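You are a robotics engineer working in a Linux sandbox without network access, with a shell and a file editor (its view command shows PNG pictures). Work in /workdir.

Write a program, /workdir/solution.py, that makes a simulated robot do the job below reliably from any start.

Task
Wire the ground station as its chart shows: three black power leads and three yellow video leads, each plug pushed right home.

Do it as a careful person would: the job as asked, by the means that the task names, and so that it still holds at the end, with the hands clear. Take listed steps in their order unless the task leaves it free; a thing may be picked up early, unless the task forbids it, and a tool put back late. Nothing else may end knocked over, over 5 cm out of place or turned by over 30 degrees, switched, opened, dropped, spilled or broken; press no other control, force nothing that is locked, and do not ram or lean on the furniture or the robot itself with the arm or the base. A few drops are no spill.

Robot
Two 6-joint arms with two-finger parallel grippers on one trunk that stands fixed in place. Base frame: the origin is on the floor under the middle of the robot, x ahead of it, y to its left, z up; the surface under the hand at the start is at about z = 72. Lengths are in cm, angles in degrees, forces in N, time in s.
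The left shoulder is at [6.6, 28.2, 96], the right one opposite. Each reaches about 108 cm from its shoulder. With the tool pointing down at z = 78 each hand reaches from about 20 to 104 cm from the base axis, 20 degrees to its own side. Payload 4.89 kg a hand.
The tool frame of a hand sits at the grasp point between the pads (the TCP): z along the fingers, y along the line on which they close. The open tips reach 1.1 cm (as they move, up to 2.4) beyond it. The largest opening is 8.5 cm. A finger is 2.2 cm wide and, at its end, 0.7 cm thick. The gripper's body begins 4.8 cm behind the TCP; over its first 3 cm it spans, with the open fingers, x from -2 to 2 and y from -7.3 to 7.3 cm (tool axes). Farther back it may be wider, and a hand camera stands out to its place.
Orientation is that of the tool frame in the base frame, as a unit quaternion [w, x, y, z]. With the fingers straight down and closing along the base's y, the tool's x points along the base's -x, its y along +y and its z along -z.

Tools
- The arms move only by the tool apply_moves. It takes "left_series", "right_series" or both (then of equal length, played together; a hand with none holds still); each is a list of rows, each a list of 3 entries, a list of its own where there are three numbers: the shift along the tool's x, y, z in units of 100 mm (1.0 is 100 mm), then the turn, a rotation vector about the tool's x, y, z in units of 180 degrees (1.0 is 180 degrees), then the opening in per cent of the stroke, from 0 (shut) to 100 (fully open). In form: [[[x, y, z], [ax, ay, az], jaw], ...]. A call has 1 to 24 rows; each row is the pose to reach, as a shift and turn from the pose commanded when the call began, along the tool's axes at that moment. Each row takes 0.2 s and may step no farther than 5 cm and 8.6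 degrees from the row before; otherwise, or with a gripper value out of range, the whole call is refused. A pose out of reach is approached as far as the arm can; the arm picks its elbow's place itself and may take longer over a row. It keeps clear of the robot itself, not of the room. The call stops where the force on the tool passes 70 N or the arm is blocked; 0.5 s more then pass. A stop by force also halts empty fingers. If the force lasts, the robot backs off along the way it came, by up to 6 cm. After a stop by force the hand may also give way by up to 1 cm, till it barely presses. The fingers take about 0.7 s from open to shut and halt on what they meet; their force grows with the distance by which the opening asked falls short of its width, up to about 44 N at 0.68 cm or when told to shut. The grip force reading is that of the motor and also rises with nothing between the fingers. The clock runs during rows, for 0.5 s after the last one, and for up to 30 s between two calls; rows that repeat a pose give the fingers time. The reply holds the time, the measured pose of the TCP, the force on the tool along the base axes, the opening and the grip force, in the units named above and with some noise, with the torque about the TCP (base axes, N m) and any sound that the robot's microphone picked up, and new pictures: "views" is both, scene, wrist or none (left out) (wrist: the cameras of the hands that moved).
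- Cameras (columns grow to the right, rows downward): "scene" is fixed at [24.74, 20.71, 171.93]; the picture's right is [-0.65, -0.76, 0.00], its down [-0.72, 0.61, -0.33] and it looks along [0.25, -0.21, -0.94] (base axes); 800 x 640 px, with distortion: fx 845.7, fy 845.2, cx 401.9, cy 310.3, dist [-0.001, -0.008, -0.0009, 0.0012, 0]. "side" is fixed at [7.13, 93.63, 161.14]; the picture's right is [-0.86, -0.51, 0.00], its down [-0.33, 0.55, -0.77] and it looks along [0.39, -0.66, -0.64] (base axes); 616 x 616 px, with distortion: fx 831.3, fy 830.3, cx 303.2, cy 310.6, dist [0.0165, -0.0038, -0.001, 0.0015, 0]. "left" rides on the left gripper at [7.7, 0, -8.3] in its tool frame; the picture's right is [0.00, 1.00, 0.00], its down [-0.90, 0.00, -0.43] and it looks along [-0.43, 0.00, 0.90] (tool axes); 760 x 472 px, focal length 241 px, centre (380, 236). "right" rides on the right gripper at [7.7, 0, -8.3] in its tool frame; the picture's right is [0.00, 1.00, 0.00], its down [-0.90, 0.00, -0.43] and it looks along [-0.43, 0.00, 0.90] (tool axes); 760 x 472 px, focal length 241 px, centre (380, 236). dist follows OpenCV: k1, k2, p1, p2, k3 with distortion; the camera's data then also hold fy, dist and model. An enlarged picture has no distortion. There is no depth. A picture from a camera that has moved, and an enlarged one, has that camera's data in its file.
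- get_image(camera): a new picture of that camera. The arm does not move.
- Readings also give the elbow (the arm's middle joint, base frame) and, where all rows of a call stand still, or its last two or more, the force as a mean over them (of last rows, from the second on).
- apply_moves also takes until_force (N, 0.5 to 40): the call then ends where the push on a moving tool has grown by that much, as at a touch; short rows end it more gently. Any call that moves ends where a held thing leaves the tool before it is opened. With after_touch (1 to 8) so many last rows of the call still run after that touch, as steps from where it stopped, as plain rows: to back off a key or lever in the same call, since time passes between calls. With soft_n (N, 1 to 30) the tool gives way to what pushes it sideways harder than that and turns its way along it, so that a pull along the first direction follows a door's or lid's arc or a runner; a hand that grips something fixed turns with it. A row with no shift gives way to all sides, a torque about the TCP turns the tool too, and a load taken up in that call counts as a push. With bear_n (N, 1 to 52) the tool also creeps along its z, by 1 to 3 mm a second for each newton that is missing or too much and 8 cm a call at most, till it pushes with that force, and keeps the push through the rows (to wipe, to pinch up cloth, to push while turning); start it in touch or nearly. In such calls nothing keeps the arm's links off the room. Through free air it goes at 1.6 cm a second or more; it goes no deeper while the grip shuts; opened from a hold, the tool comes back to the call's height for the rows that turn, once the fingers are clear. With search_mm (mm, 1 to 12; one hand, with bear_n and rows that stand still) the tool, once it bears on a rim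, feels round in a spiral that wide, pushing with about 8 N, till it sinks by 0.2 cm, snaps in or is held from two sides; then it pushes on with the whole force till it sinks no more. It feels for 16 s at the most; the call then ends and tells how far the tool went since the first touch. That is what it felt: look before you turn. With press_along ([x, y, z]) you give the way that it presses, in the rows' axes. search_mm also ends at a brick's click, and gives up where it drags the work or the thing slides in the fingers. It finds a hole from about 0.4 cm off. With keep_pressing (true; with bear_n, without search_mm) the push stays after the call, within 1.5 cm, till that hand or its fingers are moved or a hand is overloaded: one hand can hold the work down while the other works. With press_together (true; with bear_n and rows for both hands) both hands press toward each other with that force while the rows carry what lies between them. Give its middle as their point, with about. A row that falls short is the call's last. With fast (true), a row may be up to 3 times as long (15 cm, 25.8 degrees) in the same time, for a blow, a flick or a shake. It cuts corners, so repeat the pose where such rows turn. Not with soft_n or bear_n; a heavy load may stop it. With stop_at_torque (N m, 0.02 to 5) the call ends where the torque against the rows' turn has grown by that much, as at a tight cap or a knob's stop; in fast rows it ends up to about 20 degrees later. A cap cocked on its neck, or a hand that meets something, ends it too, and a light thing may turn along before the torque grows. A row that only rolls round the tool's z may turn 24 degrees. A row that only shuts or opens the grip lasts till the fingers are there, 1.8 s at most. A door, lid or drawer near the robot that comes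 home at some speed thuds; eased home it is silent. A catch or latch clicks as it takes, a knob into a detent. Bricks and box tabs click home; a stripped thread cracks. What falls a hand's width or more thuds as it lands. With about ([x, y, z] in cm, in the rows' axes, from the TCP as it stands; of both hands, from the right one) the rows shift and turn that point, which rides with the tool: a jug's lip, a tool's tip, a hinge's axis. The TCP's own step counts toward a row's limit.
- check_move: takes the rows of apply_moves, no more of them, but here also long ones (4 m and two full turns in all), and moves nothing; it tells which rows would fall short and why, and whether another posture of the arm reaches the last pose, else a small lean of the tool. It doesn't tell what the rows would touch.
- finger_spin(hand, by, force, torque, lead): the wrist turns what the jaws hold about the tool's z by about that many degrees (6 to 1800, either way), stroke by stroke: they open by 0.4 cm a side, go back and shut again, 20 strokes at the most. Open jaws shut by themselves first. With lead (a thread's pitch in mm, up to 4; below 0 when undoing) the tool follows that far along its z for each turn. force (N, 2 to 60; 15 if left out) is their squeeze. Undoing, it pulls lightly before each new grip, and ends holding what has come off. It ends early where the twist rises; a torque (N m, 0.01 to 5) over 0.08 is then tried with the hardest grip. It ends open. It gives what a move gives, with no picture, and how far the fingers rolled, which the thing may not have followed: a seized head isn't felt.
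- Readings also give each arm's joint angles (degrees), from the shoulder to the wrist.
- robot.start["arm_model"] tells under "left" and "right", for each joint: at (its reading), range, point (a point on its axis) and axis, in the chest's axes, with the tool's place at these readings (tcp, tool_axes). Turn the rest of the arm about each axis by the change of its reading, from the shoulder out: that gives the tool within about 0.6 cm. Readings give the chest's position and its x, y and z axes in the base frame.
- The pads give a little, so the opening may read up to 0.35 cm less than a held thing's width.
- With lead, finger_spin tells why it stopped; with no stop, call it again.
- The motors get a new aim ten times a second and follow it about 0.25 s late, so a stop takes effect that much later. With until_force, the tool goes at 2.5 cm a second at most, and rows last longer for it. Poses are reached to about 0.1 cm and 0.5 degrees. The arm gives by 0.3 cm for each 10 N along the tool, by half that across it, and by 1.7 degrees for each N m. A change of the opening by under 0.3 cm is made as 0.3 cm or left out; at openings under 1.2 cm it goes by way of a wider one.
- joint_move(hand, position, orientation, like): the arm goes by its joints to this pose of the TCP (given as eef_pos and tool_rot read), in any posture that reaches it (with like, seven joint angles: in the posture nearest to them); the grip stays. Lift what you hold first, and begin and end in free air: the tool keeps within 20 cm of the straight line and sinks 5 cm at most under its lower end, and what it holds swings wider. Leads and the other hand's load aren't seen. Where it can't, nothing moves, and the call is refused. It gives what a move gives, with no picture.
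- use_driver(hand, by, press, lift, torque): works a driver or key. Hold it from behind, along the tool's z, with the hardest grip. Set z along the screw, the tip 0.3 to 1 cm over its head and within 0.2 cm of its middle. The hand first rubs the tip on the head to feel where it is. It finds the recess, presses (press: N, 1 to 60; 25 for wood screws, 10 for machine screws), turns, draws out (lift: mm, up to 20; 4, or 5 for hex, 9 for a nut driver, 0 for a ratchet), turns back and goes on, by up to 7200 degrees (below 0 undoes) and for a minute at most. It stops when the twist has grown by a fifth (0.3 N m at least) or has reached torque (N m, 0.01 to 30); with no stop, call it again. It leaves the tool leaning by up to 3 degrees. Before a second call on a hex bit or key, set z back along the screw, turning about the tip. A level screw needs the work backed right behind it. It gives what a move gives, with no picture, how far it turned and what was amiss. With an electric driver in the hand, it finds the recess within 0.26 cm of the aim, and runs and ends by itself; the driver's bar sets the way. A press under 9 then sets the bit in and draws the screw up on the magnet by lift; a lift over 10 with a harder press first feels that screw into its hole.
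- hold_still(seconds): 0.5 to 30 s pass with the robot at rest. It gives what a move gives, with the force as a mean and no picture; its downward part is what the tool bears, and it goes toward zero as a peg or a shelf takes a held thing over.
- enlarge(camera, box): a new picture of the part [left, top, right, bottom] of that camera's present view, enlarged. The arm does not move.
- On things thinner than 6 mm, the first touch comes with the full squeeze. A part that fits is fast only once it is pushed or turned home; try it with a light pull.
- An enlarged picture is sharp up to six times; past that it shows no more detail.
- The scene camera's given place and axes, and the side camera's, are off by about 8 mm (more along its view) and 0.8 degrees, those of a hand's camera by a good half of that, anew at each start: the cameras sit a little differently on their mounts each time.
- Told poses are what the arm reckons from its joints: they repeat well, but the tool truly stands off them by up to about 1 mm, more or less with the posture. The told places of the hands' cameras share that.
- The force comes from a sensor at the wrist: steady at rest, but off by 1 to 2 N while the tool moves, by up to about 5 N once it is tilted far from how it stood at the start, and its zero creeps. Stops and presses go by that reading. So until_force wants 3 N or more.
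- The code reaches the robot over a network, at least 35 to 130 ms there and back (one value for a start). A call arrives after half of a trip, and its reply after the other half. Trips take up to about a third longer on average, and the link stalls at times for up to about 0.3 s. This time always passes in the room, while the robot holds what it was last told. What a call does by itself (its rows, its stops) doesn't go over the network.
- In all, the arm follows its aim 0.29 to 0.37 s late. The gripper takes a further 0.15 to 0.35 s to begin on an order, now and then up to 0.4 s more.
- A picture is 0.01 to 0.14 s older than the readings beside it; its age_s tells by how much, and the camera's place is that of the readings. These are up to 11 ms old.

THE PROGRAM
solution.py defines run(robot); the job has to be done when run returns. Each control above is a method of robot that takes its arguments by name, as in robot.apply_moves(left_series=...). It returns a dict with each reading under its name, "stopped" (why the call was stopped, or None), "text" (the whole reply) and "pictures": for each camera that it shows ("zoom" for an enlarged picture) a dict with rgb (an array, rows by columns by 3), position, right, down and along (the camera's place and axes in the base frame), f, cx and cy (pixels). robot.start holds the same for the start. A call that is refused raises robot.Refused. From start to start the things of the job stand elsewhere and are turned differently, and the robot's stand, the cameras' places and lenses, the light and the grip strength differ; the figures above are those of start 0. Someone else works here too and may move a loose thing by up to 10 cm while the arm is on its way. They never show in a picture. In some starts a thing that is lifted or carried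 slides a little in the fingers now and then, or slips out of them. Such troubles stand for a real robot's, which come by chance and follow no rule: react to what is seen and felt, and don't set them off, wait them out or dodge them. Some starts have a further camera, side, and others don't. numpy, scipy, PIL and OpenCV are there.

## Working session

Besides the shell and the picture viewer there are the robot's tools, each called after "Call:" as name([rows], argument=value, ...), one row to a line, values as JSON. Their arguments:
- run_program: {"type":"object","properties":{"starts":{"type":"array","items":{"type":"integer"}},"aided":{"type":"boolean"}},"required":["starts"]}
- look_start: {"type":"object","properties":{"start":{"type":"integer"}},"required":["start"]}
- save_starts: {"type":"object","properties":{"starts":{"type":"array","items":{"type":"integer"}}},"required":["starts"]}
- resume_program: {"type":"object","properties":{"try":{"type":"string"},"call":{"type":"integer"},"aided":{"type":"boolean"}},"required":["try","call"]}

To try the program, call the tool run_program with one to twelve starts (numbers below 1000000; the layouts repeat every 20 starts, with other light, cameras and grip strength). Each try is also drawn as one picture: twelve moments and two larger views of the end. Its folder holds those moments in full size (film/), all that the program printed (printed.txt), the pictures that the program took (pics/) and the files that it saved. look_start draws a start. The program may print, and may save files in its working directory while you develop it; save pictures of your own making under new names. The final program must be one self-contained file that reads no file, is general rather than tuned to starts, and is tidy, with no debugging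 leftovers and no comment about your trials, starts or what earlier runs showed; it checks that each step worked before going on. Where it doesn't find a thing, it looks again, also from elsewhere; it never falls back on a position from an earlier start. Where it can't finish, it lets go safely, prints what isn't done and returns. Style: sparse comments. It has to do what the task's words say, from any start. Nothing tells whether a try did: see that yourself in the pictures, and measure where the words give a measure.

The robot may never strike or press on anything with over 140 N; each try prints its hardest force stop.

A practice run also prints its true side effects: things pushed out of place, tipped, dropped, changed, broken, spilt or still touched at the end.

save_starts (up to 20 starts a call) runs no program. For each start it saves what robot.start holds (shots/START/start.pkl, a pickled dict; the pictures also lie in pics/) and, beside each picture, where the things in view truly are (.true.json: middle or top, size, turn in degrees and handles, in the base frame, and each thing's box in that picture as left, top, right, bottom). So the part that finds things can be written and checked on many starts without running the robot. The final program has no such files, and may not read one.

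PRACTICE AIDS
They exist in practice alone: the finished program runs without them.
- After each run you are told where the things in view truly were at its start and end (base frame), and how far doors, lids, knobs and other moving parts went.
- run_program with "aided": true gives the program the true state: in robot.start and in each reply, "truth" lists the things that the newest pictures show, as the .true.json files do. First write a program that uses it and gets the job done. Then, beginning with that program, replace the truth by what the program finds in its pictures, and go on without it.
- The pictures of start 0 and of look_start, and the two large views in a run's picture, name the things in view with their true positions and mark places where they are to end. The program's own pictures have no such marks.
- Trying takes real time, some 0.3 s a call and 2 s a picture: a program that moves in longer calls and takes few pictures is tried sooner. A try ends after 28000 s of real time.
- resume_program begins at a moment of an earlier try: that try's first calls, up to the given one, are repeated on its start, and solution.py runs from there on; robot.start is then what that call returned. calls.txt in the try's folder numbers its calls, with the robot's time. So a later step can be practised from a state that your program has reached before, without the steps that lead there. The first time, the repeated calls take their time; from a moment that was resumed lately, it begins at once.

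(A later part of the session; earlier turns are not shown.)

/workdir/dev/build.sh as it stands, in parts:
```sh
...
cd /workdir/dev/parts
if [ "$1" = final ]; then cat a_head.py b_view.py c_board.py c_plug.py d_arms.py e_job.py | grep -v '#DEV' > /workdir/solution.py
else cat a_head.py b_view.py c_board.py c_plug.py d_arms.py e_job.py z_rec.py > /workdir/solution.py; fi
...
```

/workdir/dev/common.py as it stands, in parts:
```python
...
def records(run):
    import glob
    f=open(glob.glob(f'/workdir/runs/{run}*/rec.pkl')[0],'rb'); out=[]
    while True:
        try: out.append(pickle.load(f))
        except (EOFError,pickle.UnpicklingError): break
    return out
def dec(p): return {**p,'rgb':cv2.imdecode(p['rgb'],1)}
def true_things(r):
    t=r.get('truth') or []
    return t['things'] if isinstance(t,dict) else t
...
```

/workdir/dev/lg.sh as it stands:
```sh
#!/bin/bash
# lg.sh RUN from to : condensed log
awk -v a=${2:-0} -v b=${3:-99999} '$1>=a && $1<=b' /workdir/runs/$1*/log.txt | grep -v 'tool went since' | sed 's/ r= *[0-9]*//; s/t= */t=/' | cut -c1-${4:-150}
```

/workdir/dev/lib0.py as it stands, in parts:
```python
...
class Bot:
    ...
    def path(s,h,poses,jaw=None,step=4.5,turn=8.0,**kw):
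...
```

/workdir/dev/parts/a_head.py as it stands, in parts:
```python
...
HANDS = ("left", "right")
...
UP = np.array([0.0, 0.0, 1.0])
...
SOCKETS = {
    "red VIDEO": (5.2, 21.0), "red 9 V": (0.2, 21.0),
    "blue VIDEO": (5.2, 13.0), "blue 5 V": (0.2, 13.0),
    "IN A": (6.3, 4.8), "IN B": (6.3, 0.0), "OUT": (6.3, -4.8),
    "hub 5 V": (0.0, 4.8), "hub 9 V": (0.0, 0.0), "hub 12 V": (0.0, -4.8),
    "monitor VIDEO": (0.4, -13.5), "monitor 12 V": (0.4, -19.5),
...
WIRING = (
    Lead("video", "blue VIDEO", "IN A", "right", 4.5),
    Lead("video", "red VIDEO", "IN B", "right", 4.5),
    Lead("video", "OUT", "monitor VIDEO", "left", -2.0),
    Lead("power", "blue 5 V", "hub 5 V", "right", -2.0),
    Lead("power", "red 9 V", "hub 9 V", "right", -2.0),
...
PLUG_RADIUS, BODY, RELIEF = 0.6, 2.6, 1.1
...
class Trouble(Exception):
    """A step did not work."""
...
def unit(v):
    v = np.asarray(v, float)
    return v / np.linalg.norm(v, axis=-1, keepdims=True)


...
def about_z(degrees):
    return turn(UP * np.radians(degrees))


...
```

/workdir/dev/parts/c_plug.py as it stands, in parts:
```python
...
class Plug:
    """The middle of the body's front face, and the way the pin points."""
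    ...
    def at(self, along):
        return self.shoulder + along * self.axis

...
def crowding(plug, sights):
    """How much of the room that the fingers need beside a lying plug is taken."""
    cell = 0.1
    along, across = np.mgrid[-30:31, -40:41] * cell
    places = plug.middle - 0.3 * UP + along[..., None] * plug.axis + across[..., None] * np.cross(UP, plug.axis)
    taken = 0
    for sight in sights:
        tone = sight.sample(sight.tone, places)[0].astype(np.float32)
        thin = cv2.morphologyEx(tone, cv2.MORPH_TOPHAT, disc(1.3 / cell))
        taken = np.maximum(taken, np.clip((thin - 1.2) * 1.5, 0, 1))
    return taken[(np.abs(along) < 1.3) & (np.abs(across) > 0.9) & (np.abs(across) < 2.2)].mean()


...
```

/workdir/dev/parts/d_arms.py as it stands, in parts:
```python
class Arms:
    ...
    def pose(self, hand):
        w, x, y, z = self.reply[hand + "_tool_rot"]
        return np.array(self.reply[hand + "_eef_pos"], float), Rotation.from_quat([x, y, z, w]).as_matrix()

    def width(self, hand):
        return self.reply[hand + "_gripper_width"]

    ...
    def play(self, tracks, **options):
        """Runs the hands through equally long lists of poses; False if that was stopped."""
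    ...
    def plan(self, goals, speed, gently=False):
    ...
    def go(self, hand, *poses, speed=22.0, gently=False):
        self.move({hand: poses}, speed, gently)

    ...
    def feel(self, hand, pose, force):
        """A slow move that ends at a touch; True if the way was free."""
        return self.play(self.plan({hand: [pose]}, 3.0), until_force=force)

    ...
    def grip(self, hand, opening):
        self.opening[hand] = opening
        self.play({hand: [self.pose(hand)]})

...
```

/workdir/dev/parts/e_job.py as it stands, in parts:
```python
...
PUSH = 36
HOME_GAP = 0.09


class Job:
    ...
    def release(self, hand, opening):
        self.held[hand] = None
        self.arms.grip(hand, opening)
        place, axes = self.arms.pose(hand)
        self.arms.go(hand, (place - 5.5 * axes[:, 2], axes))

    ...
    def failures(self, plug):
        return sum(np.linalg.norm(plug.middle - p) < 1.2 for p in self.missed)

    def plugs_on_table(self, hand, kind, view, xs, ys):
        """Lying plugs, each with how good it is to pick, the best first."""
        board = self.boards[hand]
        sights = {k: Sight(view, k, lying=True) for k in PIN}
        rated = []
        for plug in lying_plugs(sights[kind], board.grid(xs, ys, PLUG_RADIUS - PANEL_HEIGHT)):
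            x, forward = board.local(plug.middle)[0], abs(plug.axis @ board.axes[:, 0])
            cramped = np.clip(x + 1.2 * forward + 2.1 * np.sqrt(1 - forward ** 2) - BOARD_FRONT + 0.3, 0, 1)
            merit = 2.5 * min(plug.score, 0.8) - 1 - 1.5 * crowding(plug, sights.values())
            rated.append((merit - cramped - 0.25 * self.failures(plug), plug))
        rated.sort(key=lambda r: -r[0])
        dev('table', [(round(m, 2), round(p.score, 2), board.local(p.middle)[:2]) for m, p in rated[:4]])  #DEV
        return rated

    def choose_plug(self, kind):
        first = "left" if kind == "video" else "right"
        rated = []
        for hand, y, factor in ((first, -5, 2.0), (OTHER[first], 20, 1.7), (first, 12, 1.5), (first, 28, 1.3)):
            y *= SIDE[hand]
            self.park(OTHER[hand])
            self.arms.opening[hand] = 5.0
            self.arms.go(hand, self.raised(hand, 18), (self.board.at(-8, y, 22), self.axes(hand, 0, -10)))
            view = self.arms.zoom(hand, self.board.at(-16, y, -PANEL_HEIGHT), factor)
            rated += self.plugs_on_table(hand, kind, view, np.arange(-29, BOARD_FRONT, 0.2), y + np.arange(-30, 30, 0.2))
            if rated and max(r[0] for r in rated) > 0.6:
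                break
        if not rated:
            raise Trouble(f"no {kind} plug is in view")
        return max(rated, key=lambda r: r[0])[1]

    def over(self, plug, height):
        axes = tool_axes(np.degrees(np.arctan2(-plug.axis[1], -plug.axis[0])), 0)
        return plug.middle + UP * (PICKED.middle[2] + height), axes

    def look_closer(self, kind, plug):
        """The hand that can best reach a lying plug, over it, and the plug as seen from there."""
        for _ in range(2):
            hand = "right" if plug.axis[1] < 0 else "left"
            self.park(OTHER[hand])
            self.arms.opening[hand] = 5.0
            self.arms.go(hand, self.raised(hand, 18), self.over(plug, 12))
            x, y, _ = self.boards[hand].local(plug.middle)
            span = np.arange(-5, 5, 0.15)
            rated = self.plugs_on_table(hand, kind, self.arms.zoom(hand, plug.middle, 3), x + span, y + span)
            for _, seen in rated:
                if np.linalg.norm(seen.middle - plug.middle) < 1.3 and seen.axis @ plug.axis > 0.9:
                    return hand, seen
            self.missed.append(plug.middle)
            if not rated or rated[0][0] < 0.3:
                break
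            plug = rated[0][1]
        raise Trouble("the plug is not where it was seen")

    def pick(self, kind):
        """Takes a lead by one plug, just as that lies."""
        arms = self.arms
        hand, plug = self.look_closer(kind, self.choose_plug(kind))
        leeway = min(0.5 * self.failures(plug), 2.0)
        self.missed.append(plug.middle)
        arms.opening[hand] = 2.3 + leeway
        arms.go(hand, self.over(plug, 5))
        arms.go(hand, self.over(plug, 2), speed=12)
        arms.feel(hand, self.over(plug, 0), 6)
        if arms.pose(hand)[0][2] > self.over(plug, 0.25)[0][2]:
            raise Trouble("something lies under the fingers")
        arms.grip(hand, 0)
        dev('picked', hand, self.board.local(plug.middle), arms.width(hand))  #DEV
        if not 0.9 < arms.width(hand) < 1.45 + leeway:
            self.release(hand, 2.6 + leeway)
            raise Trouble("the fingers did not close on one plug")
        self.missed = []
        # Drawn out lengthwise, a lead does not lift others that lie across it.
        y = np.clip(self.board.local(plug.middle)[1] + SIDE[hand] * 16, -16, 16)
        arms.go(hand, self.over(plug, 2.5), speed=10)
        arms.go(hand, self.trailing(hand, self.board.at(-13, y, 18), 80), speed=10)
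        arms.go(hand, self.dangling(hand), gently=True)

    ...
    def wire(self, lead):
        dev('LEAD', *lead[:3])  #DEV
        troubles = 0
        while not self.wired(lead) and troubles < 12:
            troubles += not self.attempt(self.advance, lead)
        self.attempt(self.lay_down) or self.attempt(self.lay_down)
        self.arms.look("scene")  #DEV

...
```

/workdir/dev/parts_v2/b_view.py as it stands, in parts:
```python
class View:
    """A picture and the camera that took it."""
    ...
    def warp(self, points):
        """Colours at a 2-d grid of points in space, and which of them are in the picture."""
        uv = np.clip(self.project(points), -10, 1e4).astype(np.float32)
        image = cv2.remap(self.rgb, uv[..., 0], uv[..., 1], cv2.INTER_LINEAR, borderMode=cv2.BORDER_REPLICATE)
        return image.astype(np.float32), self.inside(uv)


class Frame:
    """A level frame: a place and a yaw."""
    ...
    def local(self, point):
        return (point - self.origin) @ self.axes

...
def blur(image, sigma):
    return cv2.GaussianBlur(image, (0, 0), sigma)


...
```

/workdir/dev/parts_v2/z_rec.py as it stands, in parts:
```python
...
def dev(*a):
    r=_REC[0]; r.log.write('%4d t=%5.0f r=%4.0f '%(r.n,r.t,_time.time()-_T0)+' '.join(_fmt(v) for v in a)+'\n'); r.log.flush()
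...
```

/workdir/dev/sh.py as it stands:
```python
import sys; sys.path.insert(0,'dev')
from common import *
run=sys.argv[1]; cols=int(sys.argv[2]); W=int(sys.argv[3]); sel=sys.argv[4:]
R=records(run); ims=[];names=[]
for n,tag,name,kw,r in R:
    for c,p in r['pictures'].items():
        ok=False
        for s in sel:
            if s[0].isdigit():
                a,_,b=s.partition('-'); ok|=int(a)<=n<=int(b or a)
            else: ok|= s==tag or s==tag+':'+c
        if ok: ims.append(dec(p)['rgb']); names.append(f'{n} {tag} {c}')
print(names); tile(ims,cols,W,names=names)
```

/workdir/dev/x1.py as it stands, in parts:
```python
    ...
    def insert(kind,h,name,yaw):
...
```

View /workdir/runs/013_start5/film.png

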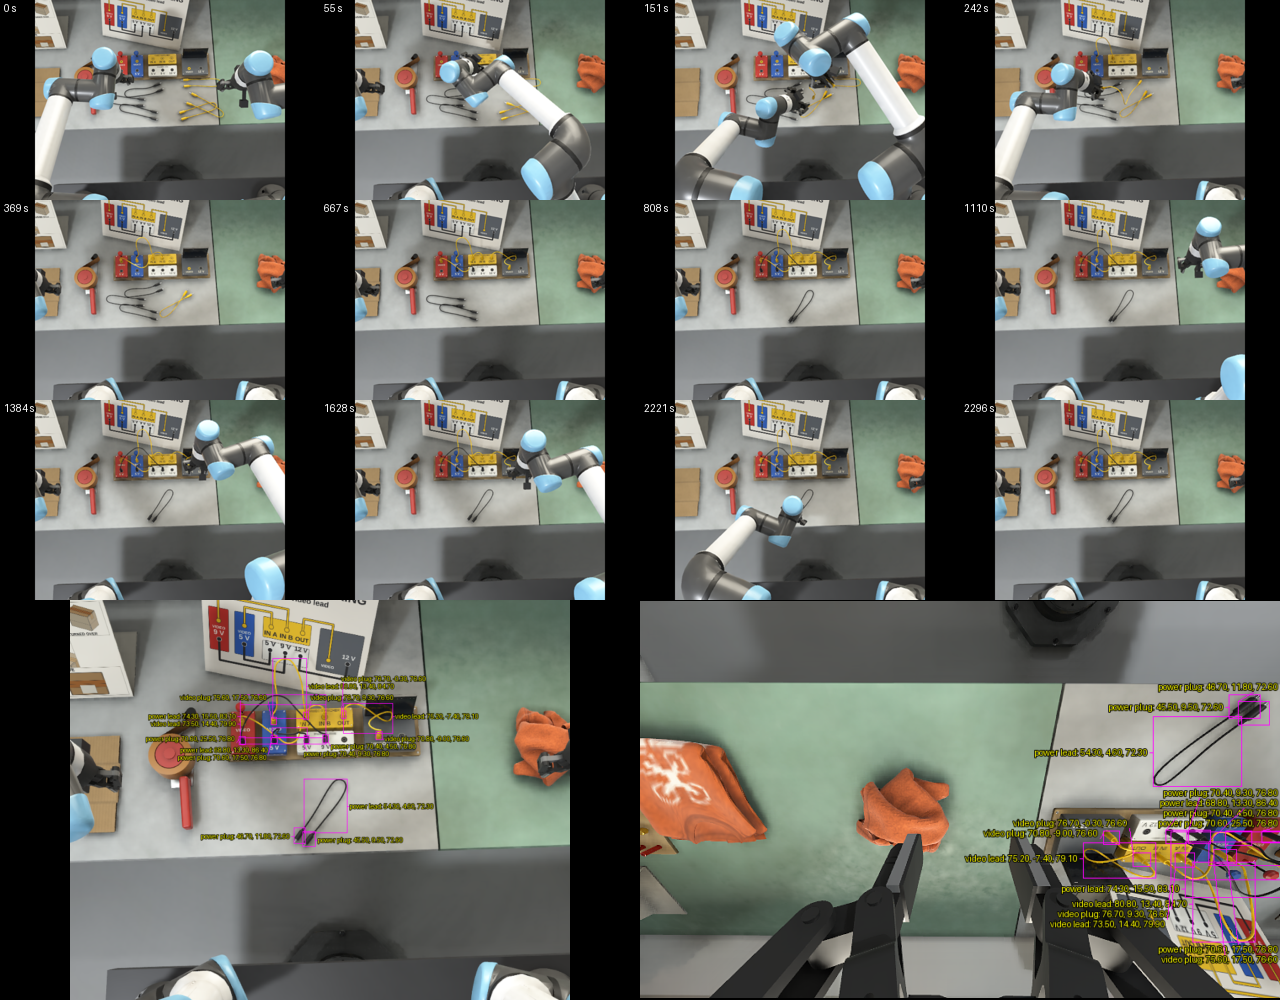

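```bash
cd /workdir; python dev/sh.py 013_start5 3 520 305 308 376 390 496 510-520; dev/lg.sh 013_start5 300 315 190; dev/lg.sh 013_start5 500 620 190 | grep -v table
```

```text
['305 choose_plug zoom', '308 look_closer zoom', '376 look_closer zoom', '390 look_closer zoom', '496 look_closer zoom', '512 choose_plug zoom', '516 choose_plug zoom', '518 choose_plug zoom']
 302 t=667 LEAD power red 9 V hub 9 V
 305 t=677 table ((1.00, 0.82, [-14.18 11.11]), (0.96, 0.78, [-20.88 4.95]), (0.11, 0.51, [-17.57 11.83]))
 308 t=686 table ((1.00, 0.86, [-14.18 11.11]))
 312 t=692 picked right [-14.18 11.11 -2.80] 1.23
 500 t=1198 picked left [-24.41 6.81 -2.81] 0.00
 502 t=1202 TROUBLE advance the fingers did not close on one plug
 525 t=1270    [pick] stopped in row 6 (left hand): the force on the tool changed by as much as was asked; the commanded pose now li
 525 t=1270 TROUBLE advance something lies under the fingers
 548 t=1338    [pick] stopped in row 6 (left hand): the force on the tool changed by as much as was asked; the commanded pose now li
 548 t=1338 TROUBLE advance something lies under the fingers
 568 t=1404 TROUBLE advance the plug is not where it was seen
 588 t=1471 TROUBLE advance the plug is not where it was seen
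 607 t=1536 TROUBLE advance the plug is not where it was seen
 611 t=1546 LEAD power hub 12 V monitor 12 V
```

View /workdir/dev/m0.png

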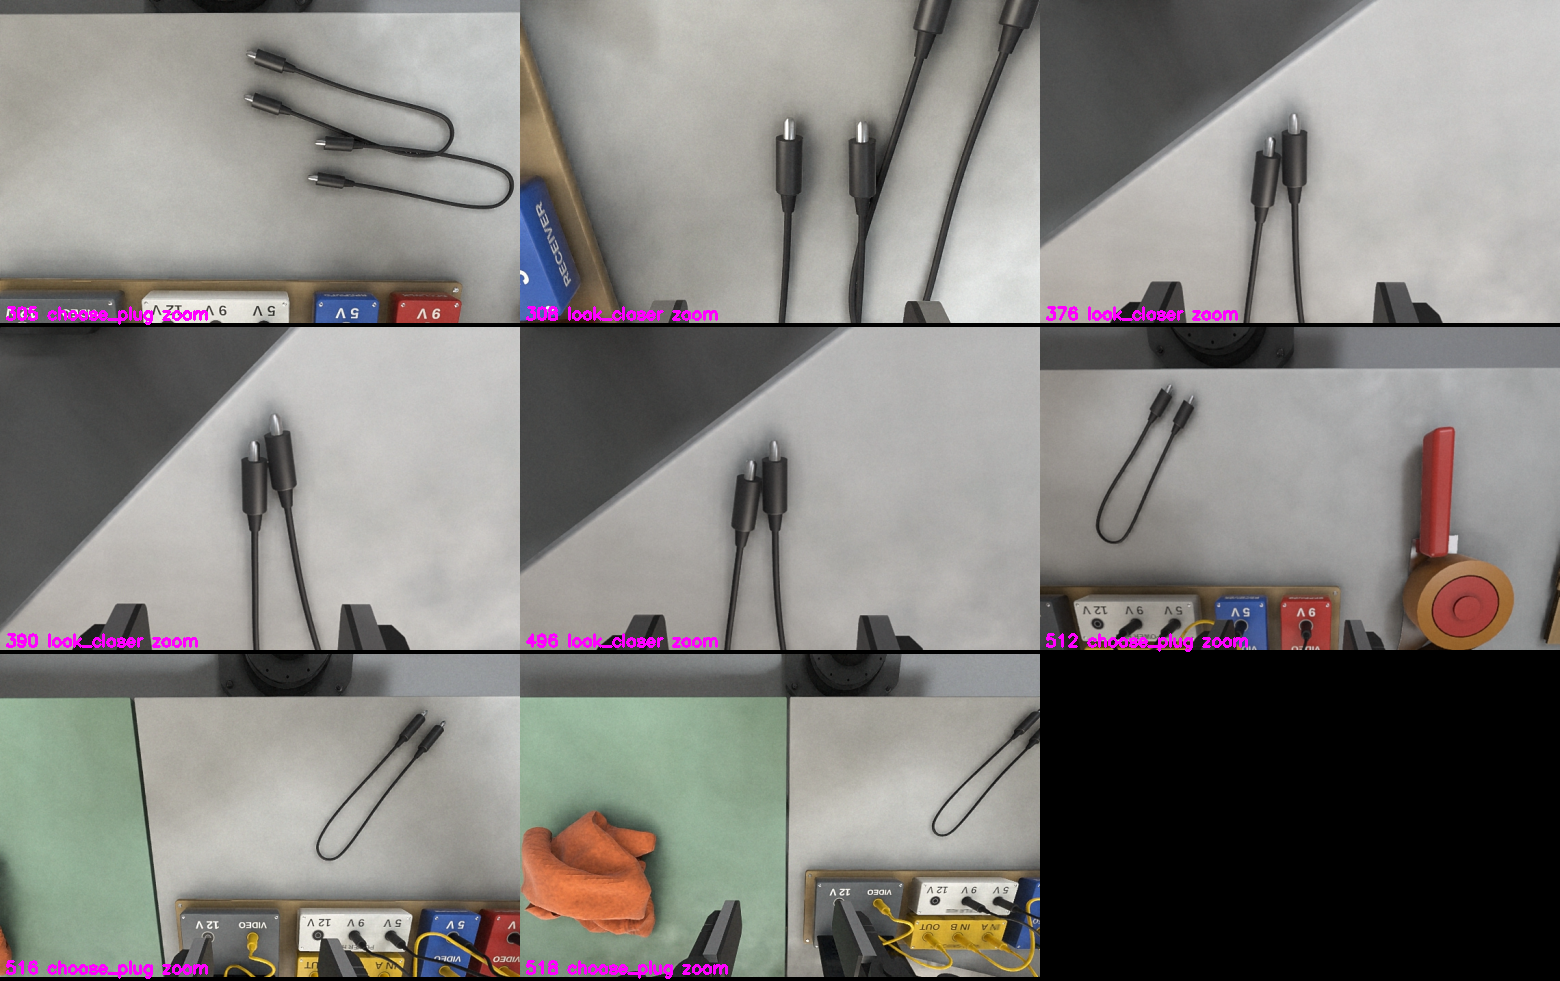

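```bash
cd /workdir; for r in 0 3 5 9 10 11; do echo == $r; dev/lg.sh 013_start$r 0 $([ $r = 5 ] && echo 368 || echo 9999) 170 | awk '/ close /{n++; if ($NF<0.6 || /\[[^]]*-?0\.[2-9][0-9] -?[0-9.]+ -?[0-9.]+\]/) print; next} / hanging /{h++; next} /table|picked| grasp | socket |LEAD|survey|heard: (a )?snap/{next} / pushed .*True/{next} / gap .* -?0\.0[0-8]/{next} {print} END{print "close",n,"hanging",h}'; done | cut -c1-170
```

```text
== 0
 282 t=619 pushed [-0.20 0.04 0.37] False
 303 t=666 gap blue 5 V 0.30
 306 t=671    [draw_out] heard: pop
 316 t=691 gap blue 5 V 0.30
 319 t=696    [draw_out] heard: pop
close 12 hanging 12
== 3
  94 t=204 gap blue VIDEO -0.12
 284 t=610 gap hub 5 V -0.10
 291 t=635 pushed [-0.18 0.06 0.41] False
 358 t=794 pushed [-0.22 -0.04 0.41] False
 432 t=970 pushed [-0.14 0.02 0.50] False
 443 t=990 gap hub 12 V -0.10
close 12 hanging 12
== 5
  94 t=204 gap blue VIDEO -0.10
 229 t=496 gap monitor VIDEO -0.10
 261 t=575    [retake] stopped in row 12 (right hand): the held thing left the tool
 261 t=575 TROUBLE advance stopped in row 12 (right hand): the held thing left the tool; the commanded pose is now the measured one
 356 t=779 gap hub 9 V -0.10
close 10 hanging 10
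== 9
  83 t=179 gap IN A -0.10
 151 t=322 gap IN B -0.10
 161 t=346 gap red VIDEO -0.10
 285 t=606 gap hub 5 V -0.10
 428 t=939 pushed [0.23 0.05 0.36] False
 439 t=960 gap monitor 12 V -0.10
close 12 hanging 12
== 10
 231 t=501 gap monitor VIDEO -0.10
 263 t=575    [side_by_side] heard: thud | stopped in row 12 (right hand): the held thing left the tool
 263 t=575 TROUBLE advance stopped in row 12 (right hand): the held thing left the tool; the commanded pose is now the measured one
 296 t=651 gap hub 5 V -0.10
 306 t=676 gap blue 5 V -0.10
close 12 hanging 12
== 11
 307 t=636    [pick] stopped in row 6 (right hand): the force on the tool changed by as much as was asked; the commanded pose now l
 430 t=881 gap monitor 12 V -0.10
close 12 hanging 12
```

```bash
cd /workdir; dev/lg.sh 013_start0 255 335 170; python dev/sh.py 013_start0 3 520 279-332; dev/lg.sh 013_start3 285 305 170;  dev/lg.sh 013_start9 420 440 170
```

```text
 255 t=558 close slant 34.00 toward -2.00 [0.90] [-0.01 -0.02 0.02] 0.90
 258 t=560 grasp left [-0.01 -0.07 -0.02] 0.99 1.23
 269 t=582 hanging right [-15.73 0.77 3.27] [-0.14 -0.07 -0.99] (0.99, 0.97, 0.96)
 271 t=584 close slant 43.57 toward 7.57 [0.96] [-0.01 0.00 0.00] 0.96
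 274 t=587 grasp right [0.01 0.07 0.01] 0.99 1.23
 280 t=600 grasp right [0.06 0.09 0.07] 0.99 1.23
 280 t=600 socket hub 5 V [0.03 0.01 0.00]
 282 t=619 pushed [-0.20 0.04 0.37] False
 285 t=622 grasp right [-0.03 0.05 -0.03] 0.99 1.20
 285 t=622 socket hub 5 V [0.04 0.00 0.00]
 290 t=638 pushed [0.20 0.02 -0.20] True
 293 t=641 gap hub 5 V -0.08
 298 t=656 grasp left [0.02 -0.08 0.02] 0.98 1.23
 298 t=656 socket blue 5 V [-0.01 0.03 0.00]
 300 t=663 pushed [0.21 -0.08 0.02] True
 303 t=666 gap blue 5 V 0.30
 306 t=671    [draw_out] heard: pop
 308 t=672 grasp left [-0.01 -0.07 -0.02] 0.98 1.23
 308 t=672 socket blue 5 V [0.01 -0.02 0.00]
 313 t=688 pushed [0.01 0.02 -0.14] True
 316 t=691 gap blue 5 V 0.30
 319 t=696    [draw_out] heard: pop
 321 t=697 grasp left [0.15 -0.06 0.26] 0.98 1.23
 321 t=697 socket blue 5 V None
 326 t=719 pushed [0.14 -0.04 -0.29] True
 329 t=721 gap blue 5 V -0.02
 332 t=728 LEAD power red 9 V hub 9 V
 335 t=738 table ((1.00, 0.90, [-13.81 2.92]), (1.00, 0.90, [-16.99 2.27]), (1.00, 0.85, [-8.88 6.69]), (-0.86, 0.46, [-4.52 8.26]))
['280 seat zoom', '285 seat zoom', '293 seat zoom', '298 seat zoom', '303 seat zoom', '308 seat zoom', '316 seat zoom', '321 seat zoom', '329 seat zoom', '332 wire scene']
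 289 t=626 grasp left [0.00 0.02 0.00] 0.97 1.20
 289 t=626 socket blue 5 V [0.02 -0.00 0.00]
 291 t=635 pushed [-0.18 0.06 0.41] False
 294 t=638 grasp left [-0.01 -0.00 -0.01] 0.97 1.20
 294 t=638 socket blue 5 V [0.02 -0.01 0.00]
 299 t=656 pushed [-0.03 -0.01 -0.02] True
 302 t=659 gap blue 5 V -0.06
 305 t=666 LEAD power red 9 V hub 9 V
 421 t=904 gap hub 12 V -0.02
 426 t=920 grasp right [-0.00 -0.04 -0.00] 0.72 1.24
 426 t=920 socket monitor 12 V [-0.07 -0.03 0.00]
 428 t=939 pushed [0.23 0.05 0.36] False
 431 t=941 grasp right [0.05 -0.09 0.05] 0.75 1.21
 431 t=941 socket monitor 12 V [0.02 0.02 0.00]
 436 t=957 pushed [0.20 -0.04 -0.25] True
 439 t=960 gap monitor 12 V -0.10
```

View /workdir/dev/m0.png

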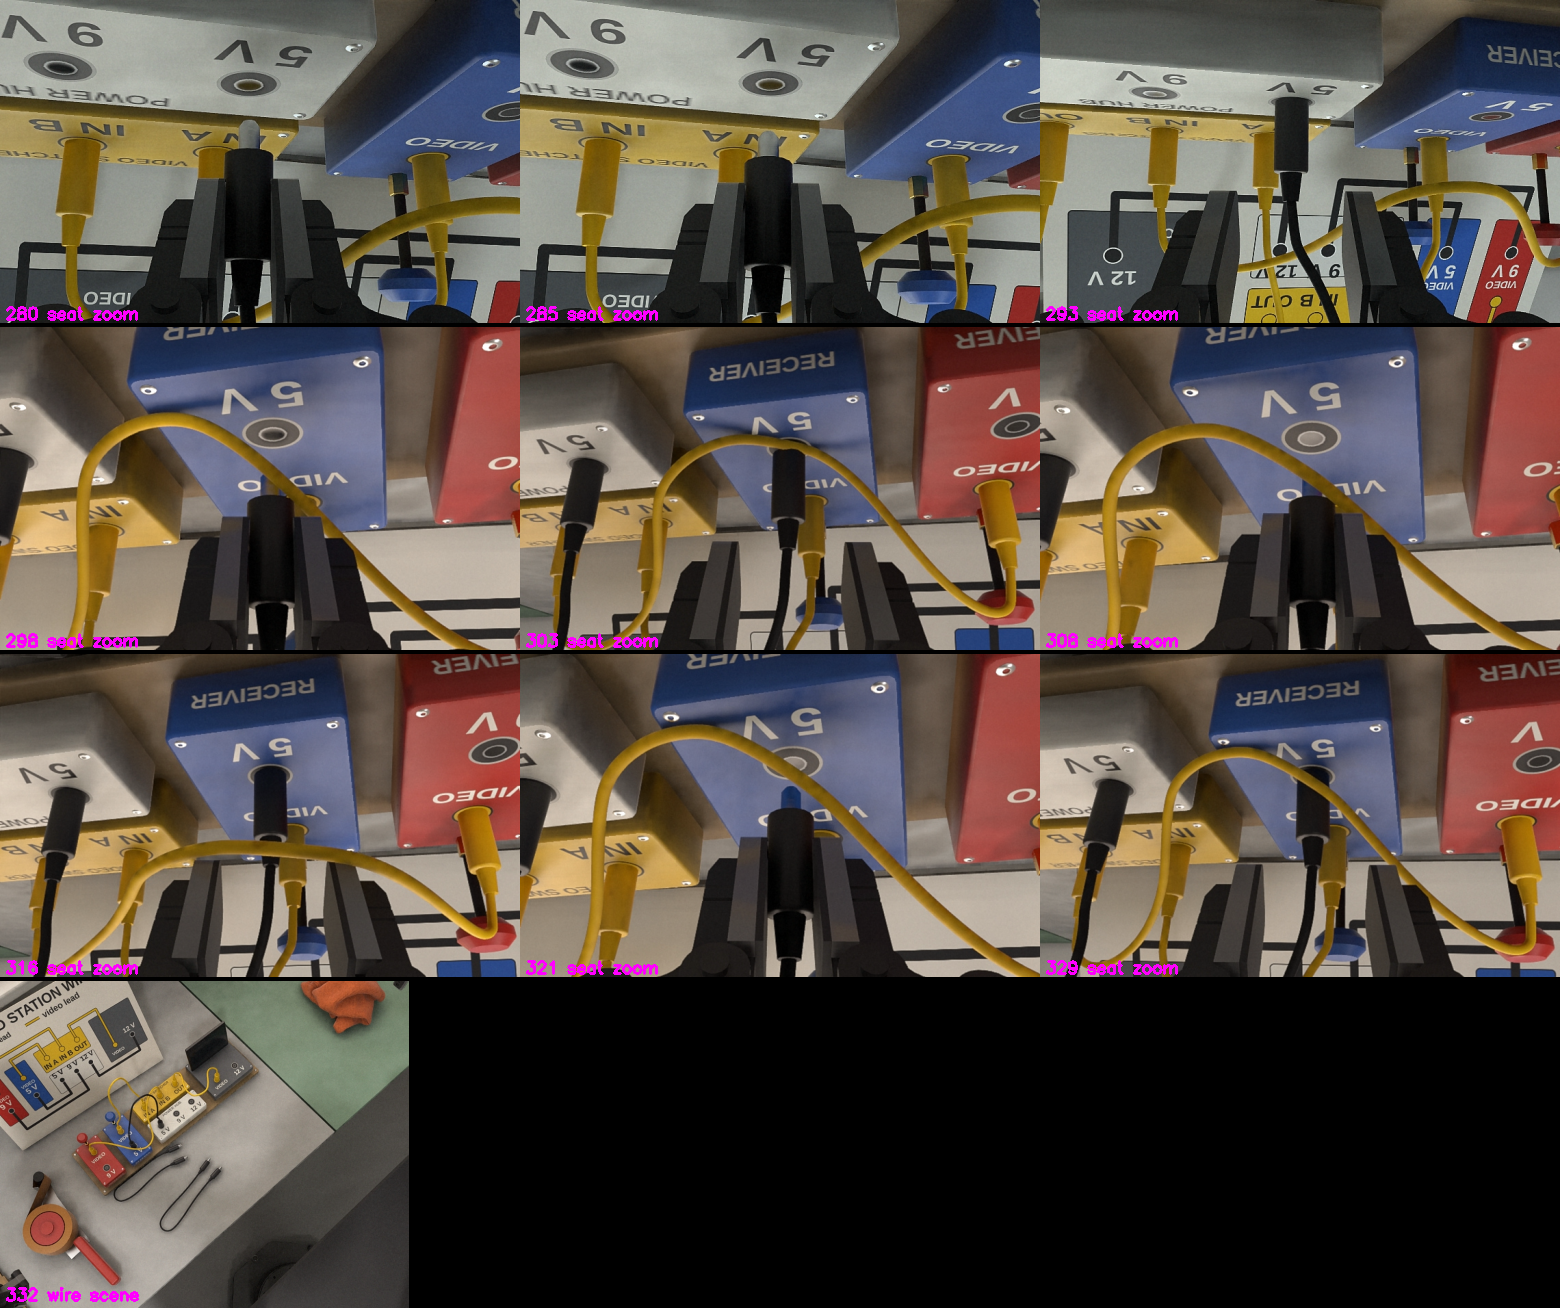

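```bash
cd /workdir; python - <<'E'
import sys; sys.path.insert(0,'dev')
from common import *
R=records('013_start0')
for n,tag,name,kw,r in R:
    if n in(303,316,329) and r['pictures']: print(n,[(t['name'],t['centre'],t.get('tilt')) for t in true_things(r) if t['name']=='power plug' and t['centre'][2]>75])
for run in ('013_start0','013_start3','013_start9'):
  for n,tag,name,kw,r in records(run):
    if 'bear_n' in kw:
        h='left' if 'left_series' in kw else 'right'
        print(run,n,[l[-150:] for l in r['text'].split('\n') if 'first touch' in l], r.get('heard'), r[h+'_force'])
E
```

```text
303 [('power plug', [60.4, 4.3, 76.8], 0), ('power plug', [60.7, 12.4, 77.1], 4)]
316 [('power plug', [60.4, 4.3, 76.8], 0), ('power plug', [60.6, 12.5, 76.8], 1)]
329 [('power plug', [60.4, 4.3, 76.8], 0), ('power plug', [60.6, 12.5, 76.8], 2)]
013_start0 81 ['the right tool went since the first touch: [-0.09, 0.0, -1.17]'] snap [-1.8, -2.6, 2.5]
013_start0 91 ['the left tool went since the first touch: [-0.04, -0.01, -1.04]'] snap [0.1, -0.2, -0.6]
013_start0 148 ['the right tool went since the first touch: [-0.06, 0.0, -1.05]'] snap [-1.3, -1.8, 1.6]
013_start0 158 ['the left tool went since the first touch: [-0.1, 0.03, -1.05]'] snap [-0.7, -0.7, 1.2]
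013_start0 214 ['the left tool went since the first touch: [-0.11, 0.04, -1.15]'] snap [-1.2, -0.4, 0.6]
013_start0 224 ['the right tool went since the first touch: [-0.1, 0.01, -1.27]'] snap [-2.1, -1.1, 1.9]
013_start0 282 ['the right tool went since the first touch: [-0.29, 0.13, -0.34]'] None [3.0, -4.6, 6.9]
013_start0 290 ['the right tool went since the first touch: [-0.24, -0.02, -1.33]'] snap [-2.8, -1.3, 1.8]
013_start0 300 ['the left tool went since the first touch: [0.03, -0.02, -0.7]'] snap [-0.8, -0.4, 2.2]
013_start0 313 ['the left tool went since the first touch: [-0.2, 0.04, -0.96]'] snap [-0.5, 0.3, 1.7]
013_start0 326 ['the left tool went since the first touch: [-0.16, 0.17, -1.13]'] snap [-0.7, 0.0, 1.6]
013_start0 383 ['the right tool went since the first touch: [-0.08, 0.0, -0.83]'] snap [-3.0, -1.2, 1.3]
013_start0 393 ['the left tool went since the first touch: [-0.07, 0.01, -0.83]'] snap [-2.1, 0.4, 2.3]
013_start0 449 ['the left tool went since the first touch: [-0.07, 0.01, -0.79]'] snap [-1.5, 0.6, 2.1]
013_start0 459 ['the right tool went since the first touch: [-0.16, -0.02, -1.04]'] snap [-3.2, -0.1, 1.6]
013_start3 81 ['the right tool went since the first touch: [-0.21, 0.0, -1.66]'] snap [-0.3, 3.3, 3.6]
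013_start3 91 ['the left tool went since the first touch: [-0.1, -0.02, -1.06]'] snap [2.3, -0.2, -0.4]
013_start3 148 ['the right tool went since the first touch: [-0.12, 0.03, -1.45]'] snap [0.2, 0.9, 3.2]
013_start3 158 ['the left tool went since the first touch: [-0.05, 0.01, -1.08]'] snap [1.9, -1.3, -0.4]
013_start3 214 ['the left tool went since the first touch: [-0.05, 0.01, -1.02]'] snap [0.1, 0.7, 0.0]
013_start3 224 ['the right tool went since the first touch: [-0.34, 0.0, -1.73]'] snap [1.8, 2.0, 3.6]
013_start3 281 ['the right tool went since the first touch: [-0.22, -0.02, -1.1]'] snap [1.8, 1.4, 3.7]
013_start3 291 ['the left tool went since the first touch: [-0.32, 0.12, -0.4]'] None [1.1, -0.3, -0.3]
013_start3 299 ['the left tool went since the first touch: [-0.07, 0.03, -0.81]'] snap [1.1, -0.1, 0.3]
013_start3 358 ['the right tool went since the first touch: [-0.29, -0.06, -0.38]'] None [7.0, -3.9, 6.9]
013_start3 366 ['the right tool went since the first touch: [-0.18, 0.04, -1.08]'] snap [2.1, 1.9, 3.2]
013_start3 376 ['the left tool went since the first touch: [-0.12, 0.09, -0.83]'] snap [2.0, -0.4, -0.6]
013_start3 432 ['the left tool went since the first touch: [-0.15, 0.17, -0.27]'] None [4.6, -9.4, 3.2]
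013_start3 440 ['the left tool went since the first touch: [-0.19, -0.04, -0.93]'] snap [2.3, -0.4, 1.3]
013_start3 450 ['the right tool went since the first touch: [-0.13, -0.02, -0.97]'] snap [2.9, 1.7, 1.9]
013_start9 80 ['the right tool went since the first touch: [-0.06, 0.03, -1.03]'] snap [0.4, -1.9, 1.3]
013_start9 90 ['the left tool went since the first touch: [-0.04, 0.01, -1.03]'] snap [-0.7, -2.3, 2.9]
013_start9 148 ['the right tool went since the first touch: [-0.16, 0.0, -1.49]'] snap [0.6, 0.7, 1.8]
013_start9 158 ['the left tool went since the first touch: [-0.06, 0.04, -1.11]'] snap [-1.7, -2.3, 2.3]
013_start9 214 ['the left tool went since the first touch: [-0.1, 0.02, -1.07]'] snap [0.5, -2.3, 1.6]
013_start9 224 ['the right tool went since the first touch: [-0.06, 0.0, -1.04]'] snap [0.6, 1.1, 1.0]
013_start9 282 ['the right tool went since the first touch: [-0.15, -0.02, -1.1]'] snap [0.9, 0.8, 0.3]
013_start9 292 ['the left tool went since the first touch: [-0.1, 0.02, -0.8]'] snap [0.5, -1.5, 1.5]
013_start9 349 ['the right tool went since the first touch: [0.0, 0.03, -0.88]'] snap [1.5, 0.6, 0.6]
013_start9 359 ['the left tool went since the first touch: [-0.03, 0.0, -0.86]'] snap [0.2, -2.2, 1.0]
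013_start9 418 ['the left tool went since the first touch: [-0.02, -0.01, -0.76]'] snap [-1.3, -3.1, 2.5]
013_start9 428 ['the right tool went since the first touch: [0.03, 0.02, -0.28]'] None [2.4, -3.8, 7.5]
013_start9 436 ['the right tool went since the first touch: [-0.11, -0.02, -0.88]'] snap [0.7, 0.1, 2.0]
```

```bash
cd /workdir; cat > dev/sub.py <<'E'
def sub(path, pairs):
    path='/workdir/dev/parts/'+path
    s=open(path).read()
    for a,b in pairs:
        assert s.count(a)==1,(path,a,s.count(a))
        s=s.replace(a,b)
    open(path,'w').write(s)
E
cat > dev/eg.py <<'E'
import sys; sys.path.insert(0,'dev')
from common import *
exec(''.join(open('dev/parts/'+f).read() for f in('a_head.py','b_view.py','c_board.py','c_plug.py')))
def gapf(view, socket, f):
    toward = unit((view.place - socket) * [1, 1, 0])
    rim = np.array([about_z(a) @ toward for a in range(-40, 41, 5)]) * (PLUG_RADIUS - 0.04)
    gaps = np.arange(-0.5, 0.9, 0.02)
    image, _ = view.warp(socket + (BODY + gaps)[:, None, None] * UP + rim)
    light = blur(np.log(f(image) + 12), 1.5)
    step = np.median(light[8:] - light[:-8], 1)
    return gaps[4 + np.argmax(step)], step.max()
ims=[];names=[]
for run in sys.argv[1:]:
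    R=records(run); cal=[r[3] for r in R if r[2]=='note:cal'][-1]
    last=None
    for n,tag,name,kw,r in R:
        if name=='apply_moves': last=r
        if tag in('seat','recheck') and name=='enlarge':
            h=kw['camera']
            if last[h+'_gripper_width']<2: continue
            B=Frame(*cal['boards'][h]); v=View(dec(r['pictures']['zoom']),cal['mount'][h])
            tcp=np.array(last[h+'_eef_pos']); w,x,y,z=last[h+'_tool_rot']; A=Rotation.from_quat([x,y,z,w]).as_matrix()
            p=tcp+A@[0.75,0,8.7]
            nm=min(SOCKETS,key=lambda k:np.linalg.norm(B.at(*SOCKETS[k])-p)); s=B.at(*SOCKETS[nm])
            T=[t for t in true_things(r) if 'plug' in t['name'] and np.linalg.norm(np.array(t['centre'])[:2]-s[:2])<1]
            tz=T[0]['centre'][2]-(76.6 if 'video' in T[0]['name'] else 76.8) if T else np.nan
            a=gapf(v,s,lambda i:i.mean(-1)); b=gapf(v,s,lambda i:i.min(-1))
            power=nm.endswith(' V')
            print(run[-7:],n,nm.ljust(13),'true %.1f'%tz,'mean %.2f %.2f'%a,'min %.2f %.2f'%b if power else '')
E
python dev/eg.py 013_start0 013_start3 013_start5 013_start9 013_start10 013_start11 012_start2 012_start6 | awk '{k=($0~/ V  *true/)?"p":"v"; if(k=="p") print; else {n++; if ($NF<m||!m) m=$NF}} END{print n,"video, min step",m}'
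```

```text
_start0 293 hub 5 V       true 0.0 mean -0.08 0.54 min -0.08 0.54
_start0 303 blue 5 V      true 0.3 mean 0.30 0.79 min 0.30 0.80
_start0 316 blue 5 V      true 0.0 mean 0.30 1.03 min 0.72 0.93
_start0 329 blue 5 V      true 0.0 mean -0.02 0.71 min -0.02 0.68
_start0 386 hub 9 V       true 0.0 mean -0.06 0.68 min -0.06 0.68
_start0 396 red 9 V       true 0.0 mean -0.06 0.79 min -0.06 0.79
_start0 452 hub 12 V      true 0.0 mean -0.06 0.68 min -0.06 0.70
_start0 462 monitor 12 V  true 0.0 mean -0.06 0.89 min -0.06 0.89
_start3 284 hub 5 V       true 0.0 mean -0.10 0.48 min -0.10 0.47
_start3 302 blue 5 V      true 0.0 mean -0.04 0.68 min -0.04 0.67
_start3 369 hub 9 V       true 0.0 mean -0.06 0.57 min -0.06 0.58
_start3 379 red 9 V       true 0.0 mean -0.10 0.78 min -0.10 0.78
_start3 443 hub 12 V      true 0.0 mean -0.10 0.55 min -0.12 0.56
_start3 453 monitor 12 V  true 0.0 mean -0.08 0.93 min -0.08 0.95
_start5 289 hub 5 V       true 0.0 mean -0.08 0.90 min -0.08 0.88
_start5 299 blue 5 V      true 0.0 mean -0.04 0.86 min -0.04 0.85
_start5 356 hub 9 V       true 0.0 mean -0.10 0.91 min -0.10 0.89
_start5 366 red 9 V       true 0.0 mean -0.04 0.88 min -0.04 0.87
_start9 285 hub 5 V       true 0.0 mean -0.10 0.94 min -0.10 0.94
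_start9 295 blue 5 V      true 0.0 mean -0.10 1.08 min -0.10 1.10
_start9 352 hub 9 V       true 0.0 mean -0.10 0.97 min -0.10 1.01
_start9 362 red 9 V       true 0.0 mean -0.12 1.13 min -0.12 1.18
_start9 421 hub 12 V      true 0.0 mean -0.02 1.03 min -0.02 1.06
_start9 439 monitor 12 V  true 0.0 mean -0.12 1.22 min -0.12 1.26
start10 296 hub 5 V       true 0.0 mean -0.10 0.87 min -0.10 0.92
start10 306 blue 5 V      true 0.0 mean -0.08 0.38 min -0.06 0.93
start10 363 hub 9 V       true 0.0 mean -0.08 0.97 min -0.08 0.99
start10 373 red 9 V       true 0.0 mean 0.02 0.73 min 0.02 0.77
start10 429 hub 12 V      true 0.0 mean -0.08 0.95 min -0.08 0.99
start10 439 monitor 12 V  true 0.0 mean -0.12 1.13 min -0.12 1.13
start11 285 hub 5 V       true 0.0 mean -0.10 0.78 min -0.10 0.78
start11 295 blue 5 V      true 0.0 mean -0.06 1.09 min -0.06 1.09
start11 352 hub 9 V       true 0.0 mean -0.08 0.84 min -0.08 0.85
start11 362 red 9 V       true 0.0 mean -0.06 1.03 min -0.06 1.05
start11 420 hub 12 V      true 0.0 mean -0.02 0.77 min -0.02 0.80
start11 430 monitor 12 V  true 0.0 mean -0.12 1.16 min -0.12 1.18
_start2 529 hub 5 V       true 0.0 mean -0.04 0.73 min -0.04 0.75
_start2 539 blue 5 V      true 0.0 mean -0.12 0.93 min -0.12 0.90
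_start2 758 hub 9 V       true 0.0 mean -0.02 0.76 min -0.02 0.78
_start2 768 red 9 V       true 0.0 mean -0.14 0.73 min -0.14 0.78
_start2 831 hub 12 V      true 0.0 mean -0.04 0.74 min -0.04 0.77
_start2 841 monitor 12 V  true 0.0 mean -0.04 1.00 min -0.04 1.02
_start6 608 hub 5 V       true 0.0 mean -0.04 0.75 min -0.04 0.71
_start6 618 blue 5 V      true 0.0 mean -0.06 1.00 min -0.06 0.98
_start6 674 hub 9 V       true 0.0 mean -0.04 0.62 min -0.04 0.62
_start6 684 red 9 V       true 0.0 mean -0.06 0.98 min -0.06 0.99
_start6 844 hub 12 V      true 0.0 mean -0.06 0.90 min -0.06 0.89
_start6 854 monitor 12 V  true 0.0 mean -0.10 1.02 min -0.10 1.01
48 video, min step 0.20
```

```bash
cd /workdir; python - <<'E'
import sys; sys.path.insert(0,'dev')
from sub import sub
sub('c_plug.py',[
('''    """How much of the room that the fingers need beside a lying plug is taken."""''',
 '''    """How much of the room that the fingers need is taken, to the left and right of a lying plug."""'''),
('''    return taken[(np.abs(along) < 1.3) & (np.abs(across) > 0.9) & (np.abs(across) < 2.2)].mean()''',
 '''    return np.array([taken[(np.abs(along) < 1.3) & (np.abs(across - side) < 0.65)].mean() for side in (1.55, -1.55)])'''),
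])
sub('e_job.py',[
('''        """Lying plugs, each with how good it is to pick, the best first."""''','''        """Lying plugs, the best to pick first."""'''),
('''            merit = 2.5 * min(plug.score, 0.8) - 1 - 1.5 * crowding(plug, sights.values())
            rated.append((merit - cramped - 0.25 * self.failures(plug), plug))
        rated.sort(key=lambda r: -r[0])
        dev('table', [(round(m, 2), round(p.score, 2), board.local(p.middle)[:2]) for m, p in rated[:4]])  #DEV
        return rated
''','''            left, right = crowding(plug, sights.values())
            merit = 2.5 * min(plug.score, 0.8) - 1 - 0.75 * (left + right) - cramped - 0.25 * self.failures(plug)
            rated.append(Choice(merit, plug, np.cross(UP, plug.axis) * (1 if left < right else -1)))
        rated.sort(key=lambda choice: -choice.merit)
        dev('table', [(round(m, 2), round(p.score, 2), board.local(p.middle)[:2]) for m, p, _ in rated[:4]])  #DEV
        return rated
'''),
('''            if rated and max(r[0] for r in rated) > 0.6:''','''            if any(choice.merit > 0.6 for choice in rated):'''),
('''        return max(rated, key=lambda r: r[0])[1]''','''        return max(rated, key=lambda choice: choice.merit).plug'''),
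('''            for _, seen in rated:
                if np.linalg.norm(seen.middle - plug.middle) < 1.3 and seen.axis @ plug.axis > 0.9:
                    return hand, seen
            self.missed.append(plug.middle)
            if not rated or rated[0][0] < 0.3:
                break
            plug = rated[0][1]
''','''            for _, seen, room in rated:
                if np.linalg.norm(seen.middle - plug.middle) < 1.0 and seen.axis @ plug.axis > 0.9:
                    return hand, seen, room
            self.missed.append(plug.middle)
            if not rated or rated[0].merit < 0.3:
                break
            plug = rated[0].plug
'''),
('''        """The hand that can best reach a lying plug, over it, and the plug as seen from there."""''',
 '''        """Brings the hand that suits a lying plug over it; gives that hand, the plug and its freer side."""'''),
('''    def pick(self, kind):
        """Takes a lead by one plug, just as that lies."""
        arms = self.arms
        hand, plug = self.look_closer(kind, self.choose_plug(kind))
        leeway = min(0.5 * self.failures(plug), 2.0)
        self.missed.append(plug.middle)
        arms.opening[hand] = 2.3 + leeway
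        arms.go(hand, self.over(plug, 5))
        arms.go(hand, self.over(plug, 2), speed=12)
        arms.feel(hand, self.over(plug, 0), 6)
        if arms.pose(hand)[0][2] > self.over(plug, 0.25)[0][2]:
            raise Trouble("something lies under the fingers")
        arms.grip(hand, 0)
        dev('picked', hand, self.board.local(plug.middle), arms.width(hand))  #DEV
        if not 0.9 < arms.width(hand) < 1.45 + leeway:
            self.release(hand, 2.6 + leeway)
            raise Trouble("the fingers did not close on one plug")
        self.missed = []
''','''    def pinch(self, hand, plug, opening, leeway):
        """Lowers the fingers to the table and shuts them; False if they land on something."""
        arms = self.arms
        arms.opening[hand] = opening
        arms.go(hand, self.over(plug, 5))
        arms.go(hand, self.over(plug, 2), speed=12)
        arms.feel(hand, self.over(plug, 0), 6)
        if arms.pose(hand)[0][2] > self.over(plug, leeway)[0][2]:
            return False
        arms.grip(hand, 0)
        dev('pinched', hand, self.board.local(plug.middle), arms.width(hand))  #DEV
        return True

    def drag_clear(self, hand, plug, room):
        """Pulls a hemmed-in plug into the open by its cord."""
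        cord = Plug(plug.at(-4.0 - 1.5 * (self.failures(plug) % 3)) + 0.35 * room - 0.15 * UP, plug.axis)
        x, y, z = self.board.local(plug.middle + 4.5 * room + 3.5 * plug.axis)
        goal = Plug(cord.shoulder + self.board.at(np.clip(x, -23, -9), y, z) - plug.middle, plug.axis)
        if self.pinch(hand, cord, 1.6, 0.5):
            self.arms.play(self.arms.plan({hand: [self.over(cord, 2), self.over(goal, 2), self.over(goal, 0.6)]}, 10))
        self.release(hand, 2.0)

    def pick(self, kind):
        """Takes a lead by one plug, just as that lies."""
        arms = self.arms
        hand, plug, room = self.look_closer(kind, self.choose_plug(kind))
        shut = self.pinch(hand, plug, 2.3, 0.25)
        if not shut or not 0.9 < arms.width(hand) < 1.45:
            hemmed_in = arms.width(hand) > 0.9
            self.release(hand, max(2.3, arms.width(hand) + 0.5 * shut))
            if hemmed_in:
                self.drag_clear(hand, plug, room)
            self.missed.append(plug.middle)
            raise Trouble("the fingers did not close on one plug")
        self.missed = []
'''),
('''HOME_GAP = 0.09
''','''HOME_GAP = 0.09
Choice = namedtuple("Choice", "merit plug room")
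'''),
('''self.release(hand, max(2.3, arms.width(hand) + 0.5 * shut))''','''self.release(hand, 2.3)'''),
])
E
cat > /tmp/s.py <<'E'
job.seated={getattr(l,h) for l in WIRING[:5] for h in HANDS}
job.wire(WIRING[5])
E
python dev/res.py 013_start5 /tmp/s.py; sed -n '366,371p' runs/013_start5/calls.txt | cut -c1-120
```

```text
1170 /workdir/solution.py
366 802.8 s enlarge
367 808.0 s apply_moves
368 808.1 s get_image
369 814.3 s apply_moves
370 817.8 s apply_moves
371 817.9 s enlarge
```

Call:
resume_program(try="013_start5", call=368, aided=true)

```text
start 5: the program ran to its end; ended at 1008 s after 91 calls; force stops 0; side effects: none; picture: runs/014_start5/film.png
truly, at the start (base frame, cm): power lead middle [50.7, 19.5, 72.3]; power plug middle [46.0, 9.8, 72.6], turned -20.0 degrees; power plug middle [49.5, 9.5, 72.6], turned -31.0 degrees; power lead middle [56.0, 26.1, 72.3]; power plug middle [53.0, 16.3, 72.7], turned 57.0 degrees; power plug middle [56.2, 15.7, 72.6], turned -29.0 degrees; power lead middle [60.0, 16.8, 72.2]; power plug middle [60.5, 6.2, 72.6], turned -121.0 degrees; power plug middle [63.6, 7.4, 72.6], turned 0.0 degrees; video lead middle [50.0, -14.7, 72.3]; video plug middle [45.5, -5.0, 72.6], turned 14.0 degrees; video plug middle [48.8, -4.2, 72.6], turned 16.0 degrees; video lead middle [50.4, -18.6, 72.5]; video plug middle [53.1, -8.0, 72.6], turned -16.0 degrees; video plug middle [57.8, -10.8, 72.6], turned -27.0 degrees; video lead middle [64.0, -17.6, 72.2]
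truly, at the end (base frame, cm): power lead middle [75.6, -8.2, 82.1]; power plug middle [70.4, -0.3, 76.8], turned -126.0 degrees; power plug middle [70.8, -15.0, 76.8], turned 61.0 degrees; power lead middle [74.3, 15.5, 83.1]; power plug middle [70.6, 25.5, 76.8], turned -68.0 degrees; power plug middle [70.4, 4.5, 76.8], turned 127.0 degrees; power lead middle [68.8, 13.3, 86.4]; power plug middle [70.4, 9.3, 76.8], turned 93.0 degrees; power plug middle [70.6, 17.5, 76.8], turned -92.0 degrees; video lead middle [80.8, 13.4, 84.7]; video plug middle [75.6, 17.5, 76.6], turned 66.0 degrees; video plug middle [76.7, 9.3, 76.6], turned -80.0 degrees; video lead middle [75.2, -7.4, 79.1]; video plug middle [76.7, -0.3, 76.6], turned 142.0 degrees; video plug middle [70.8, -9.0, 76.6], turned 104.0 degrees; video lead middle [73.5, 14.4, 79.9]
advance: the fingers did not close on one plug
```

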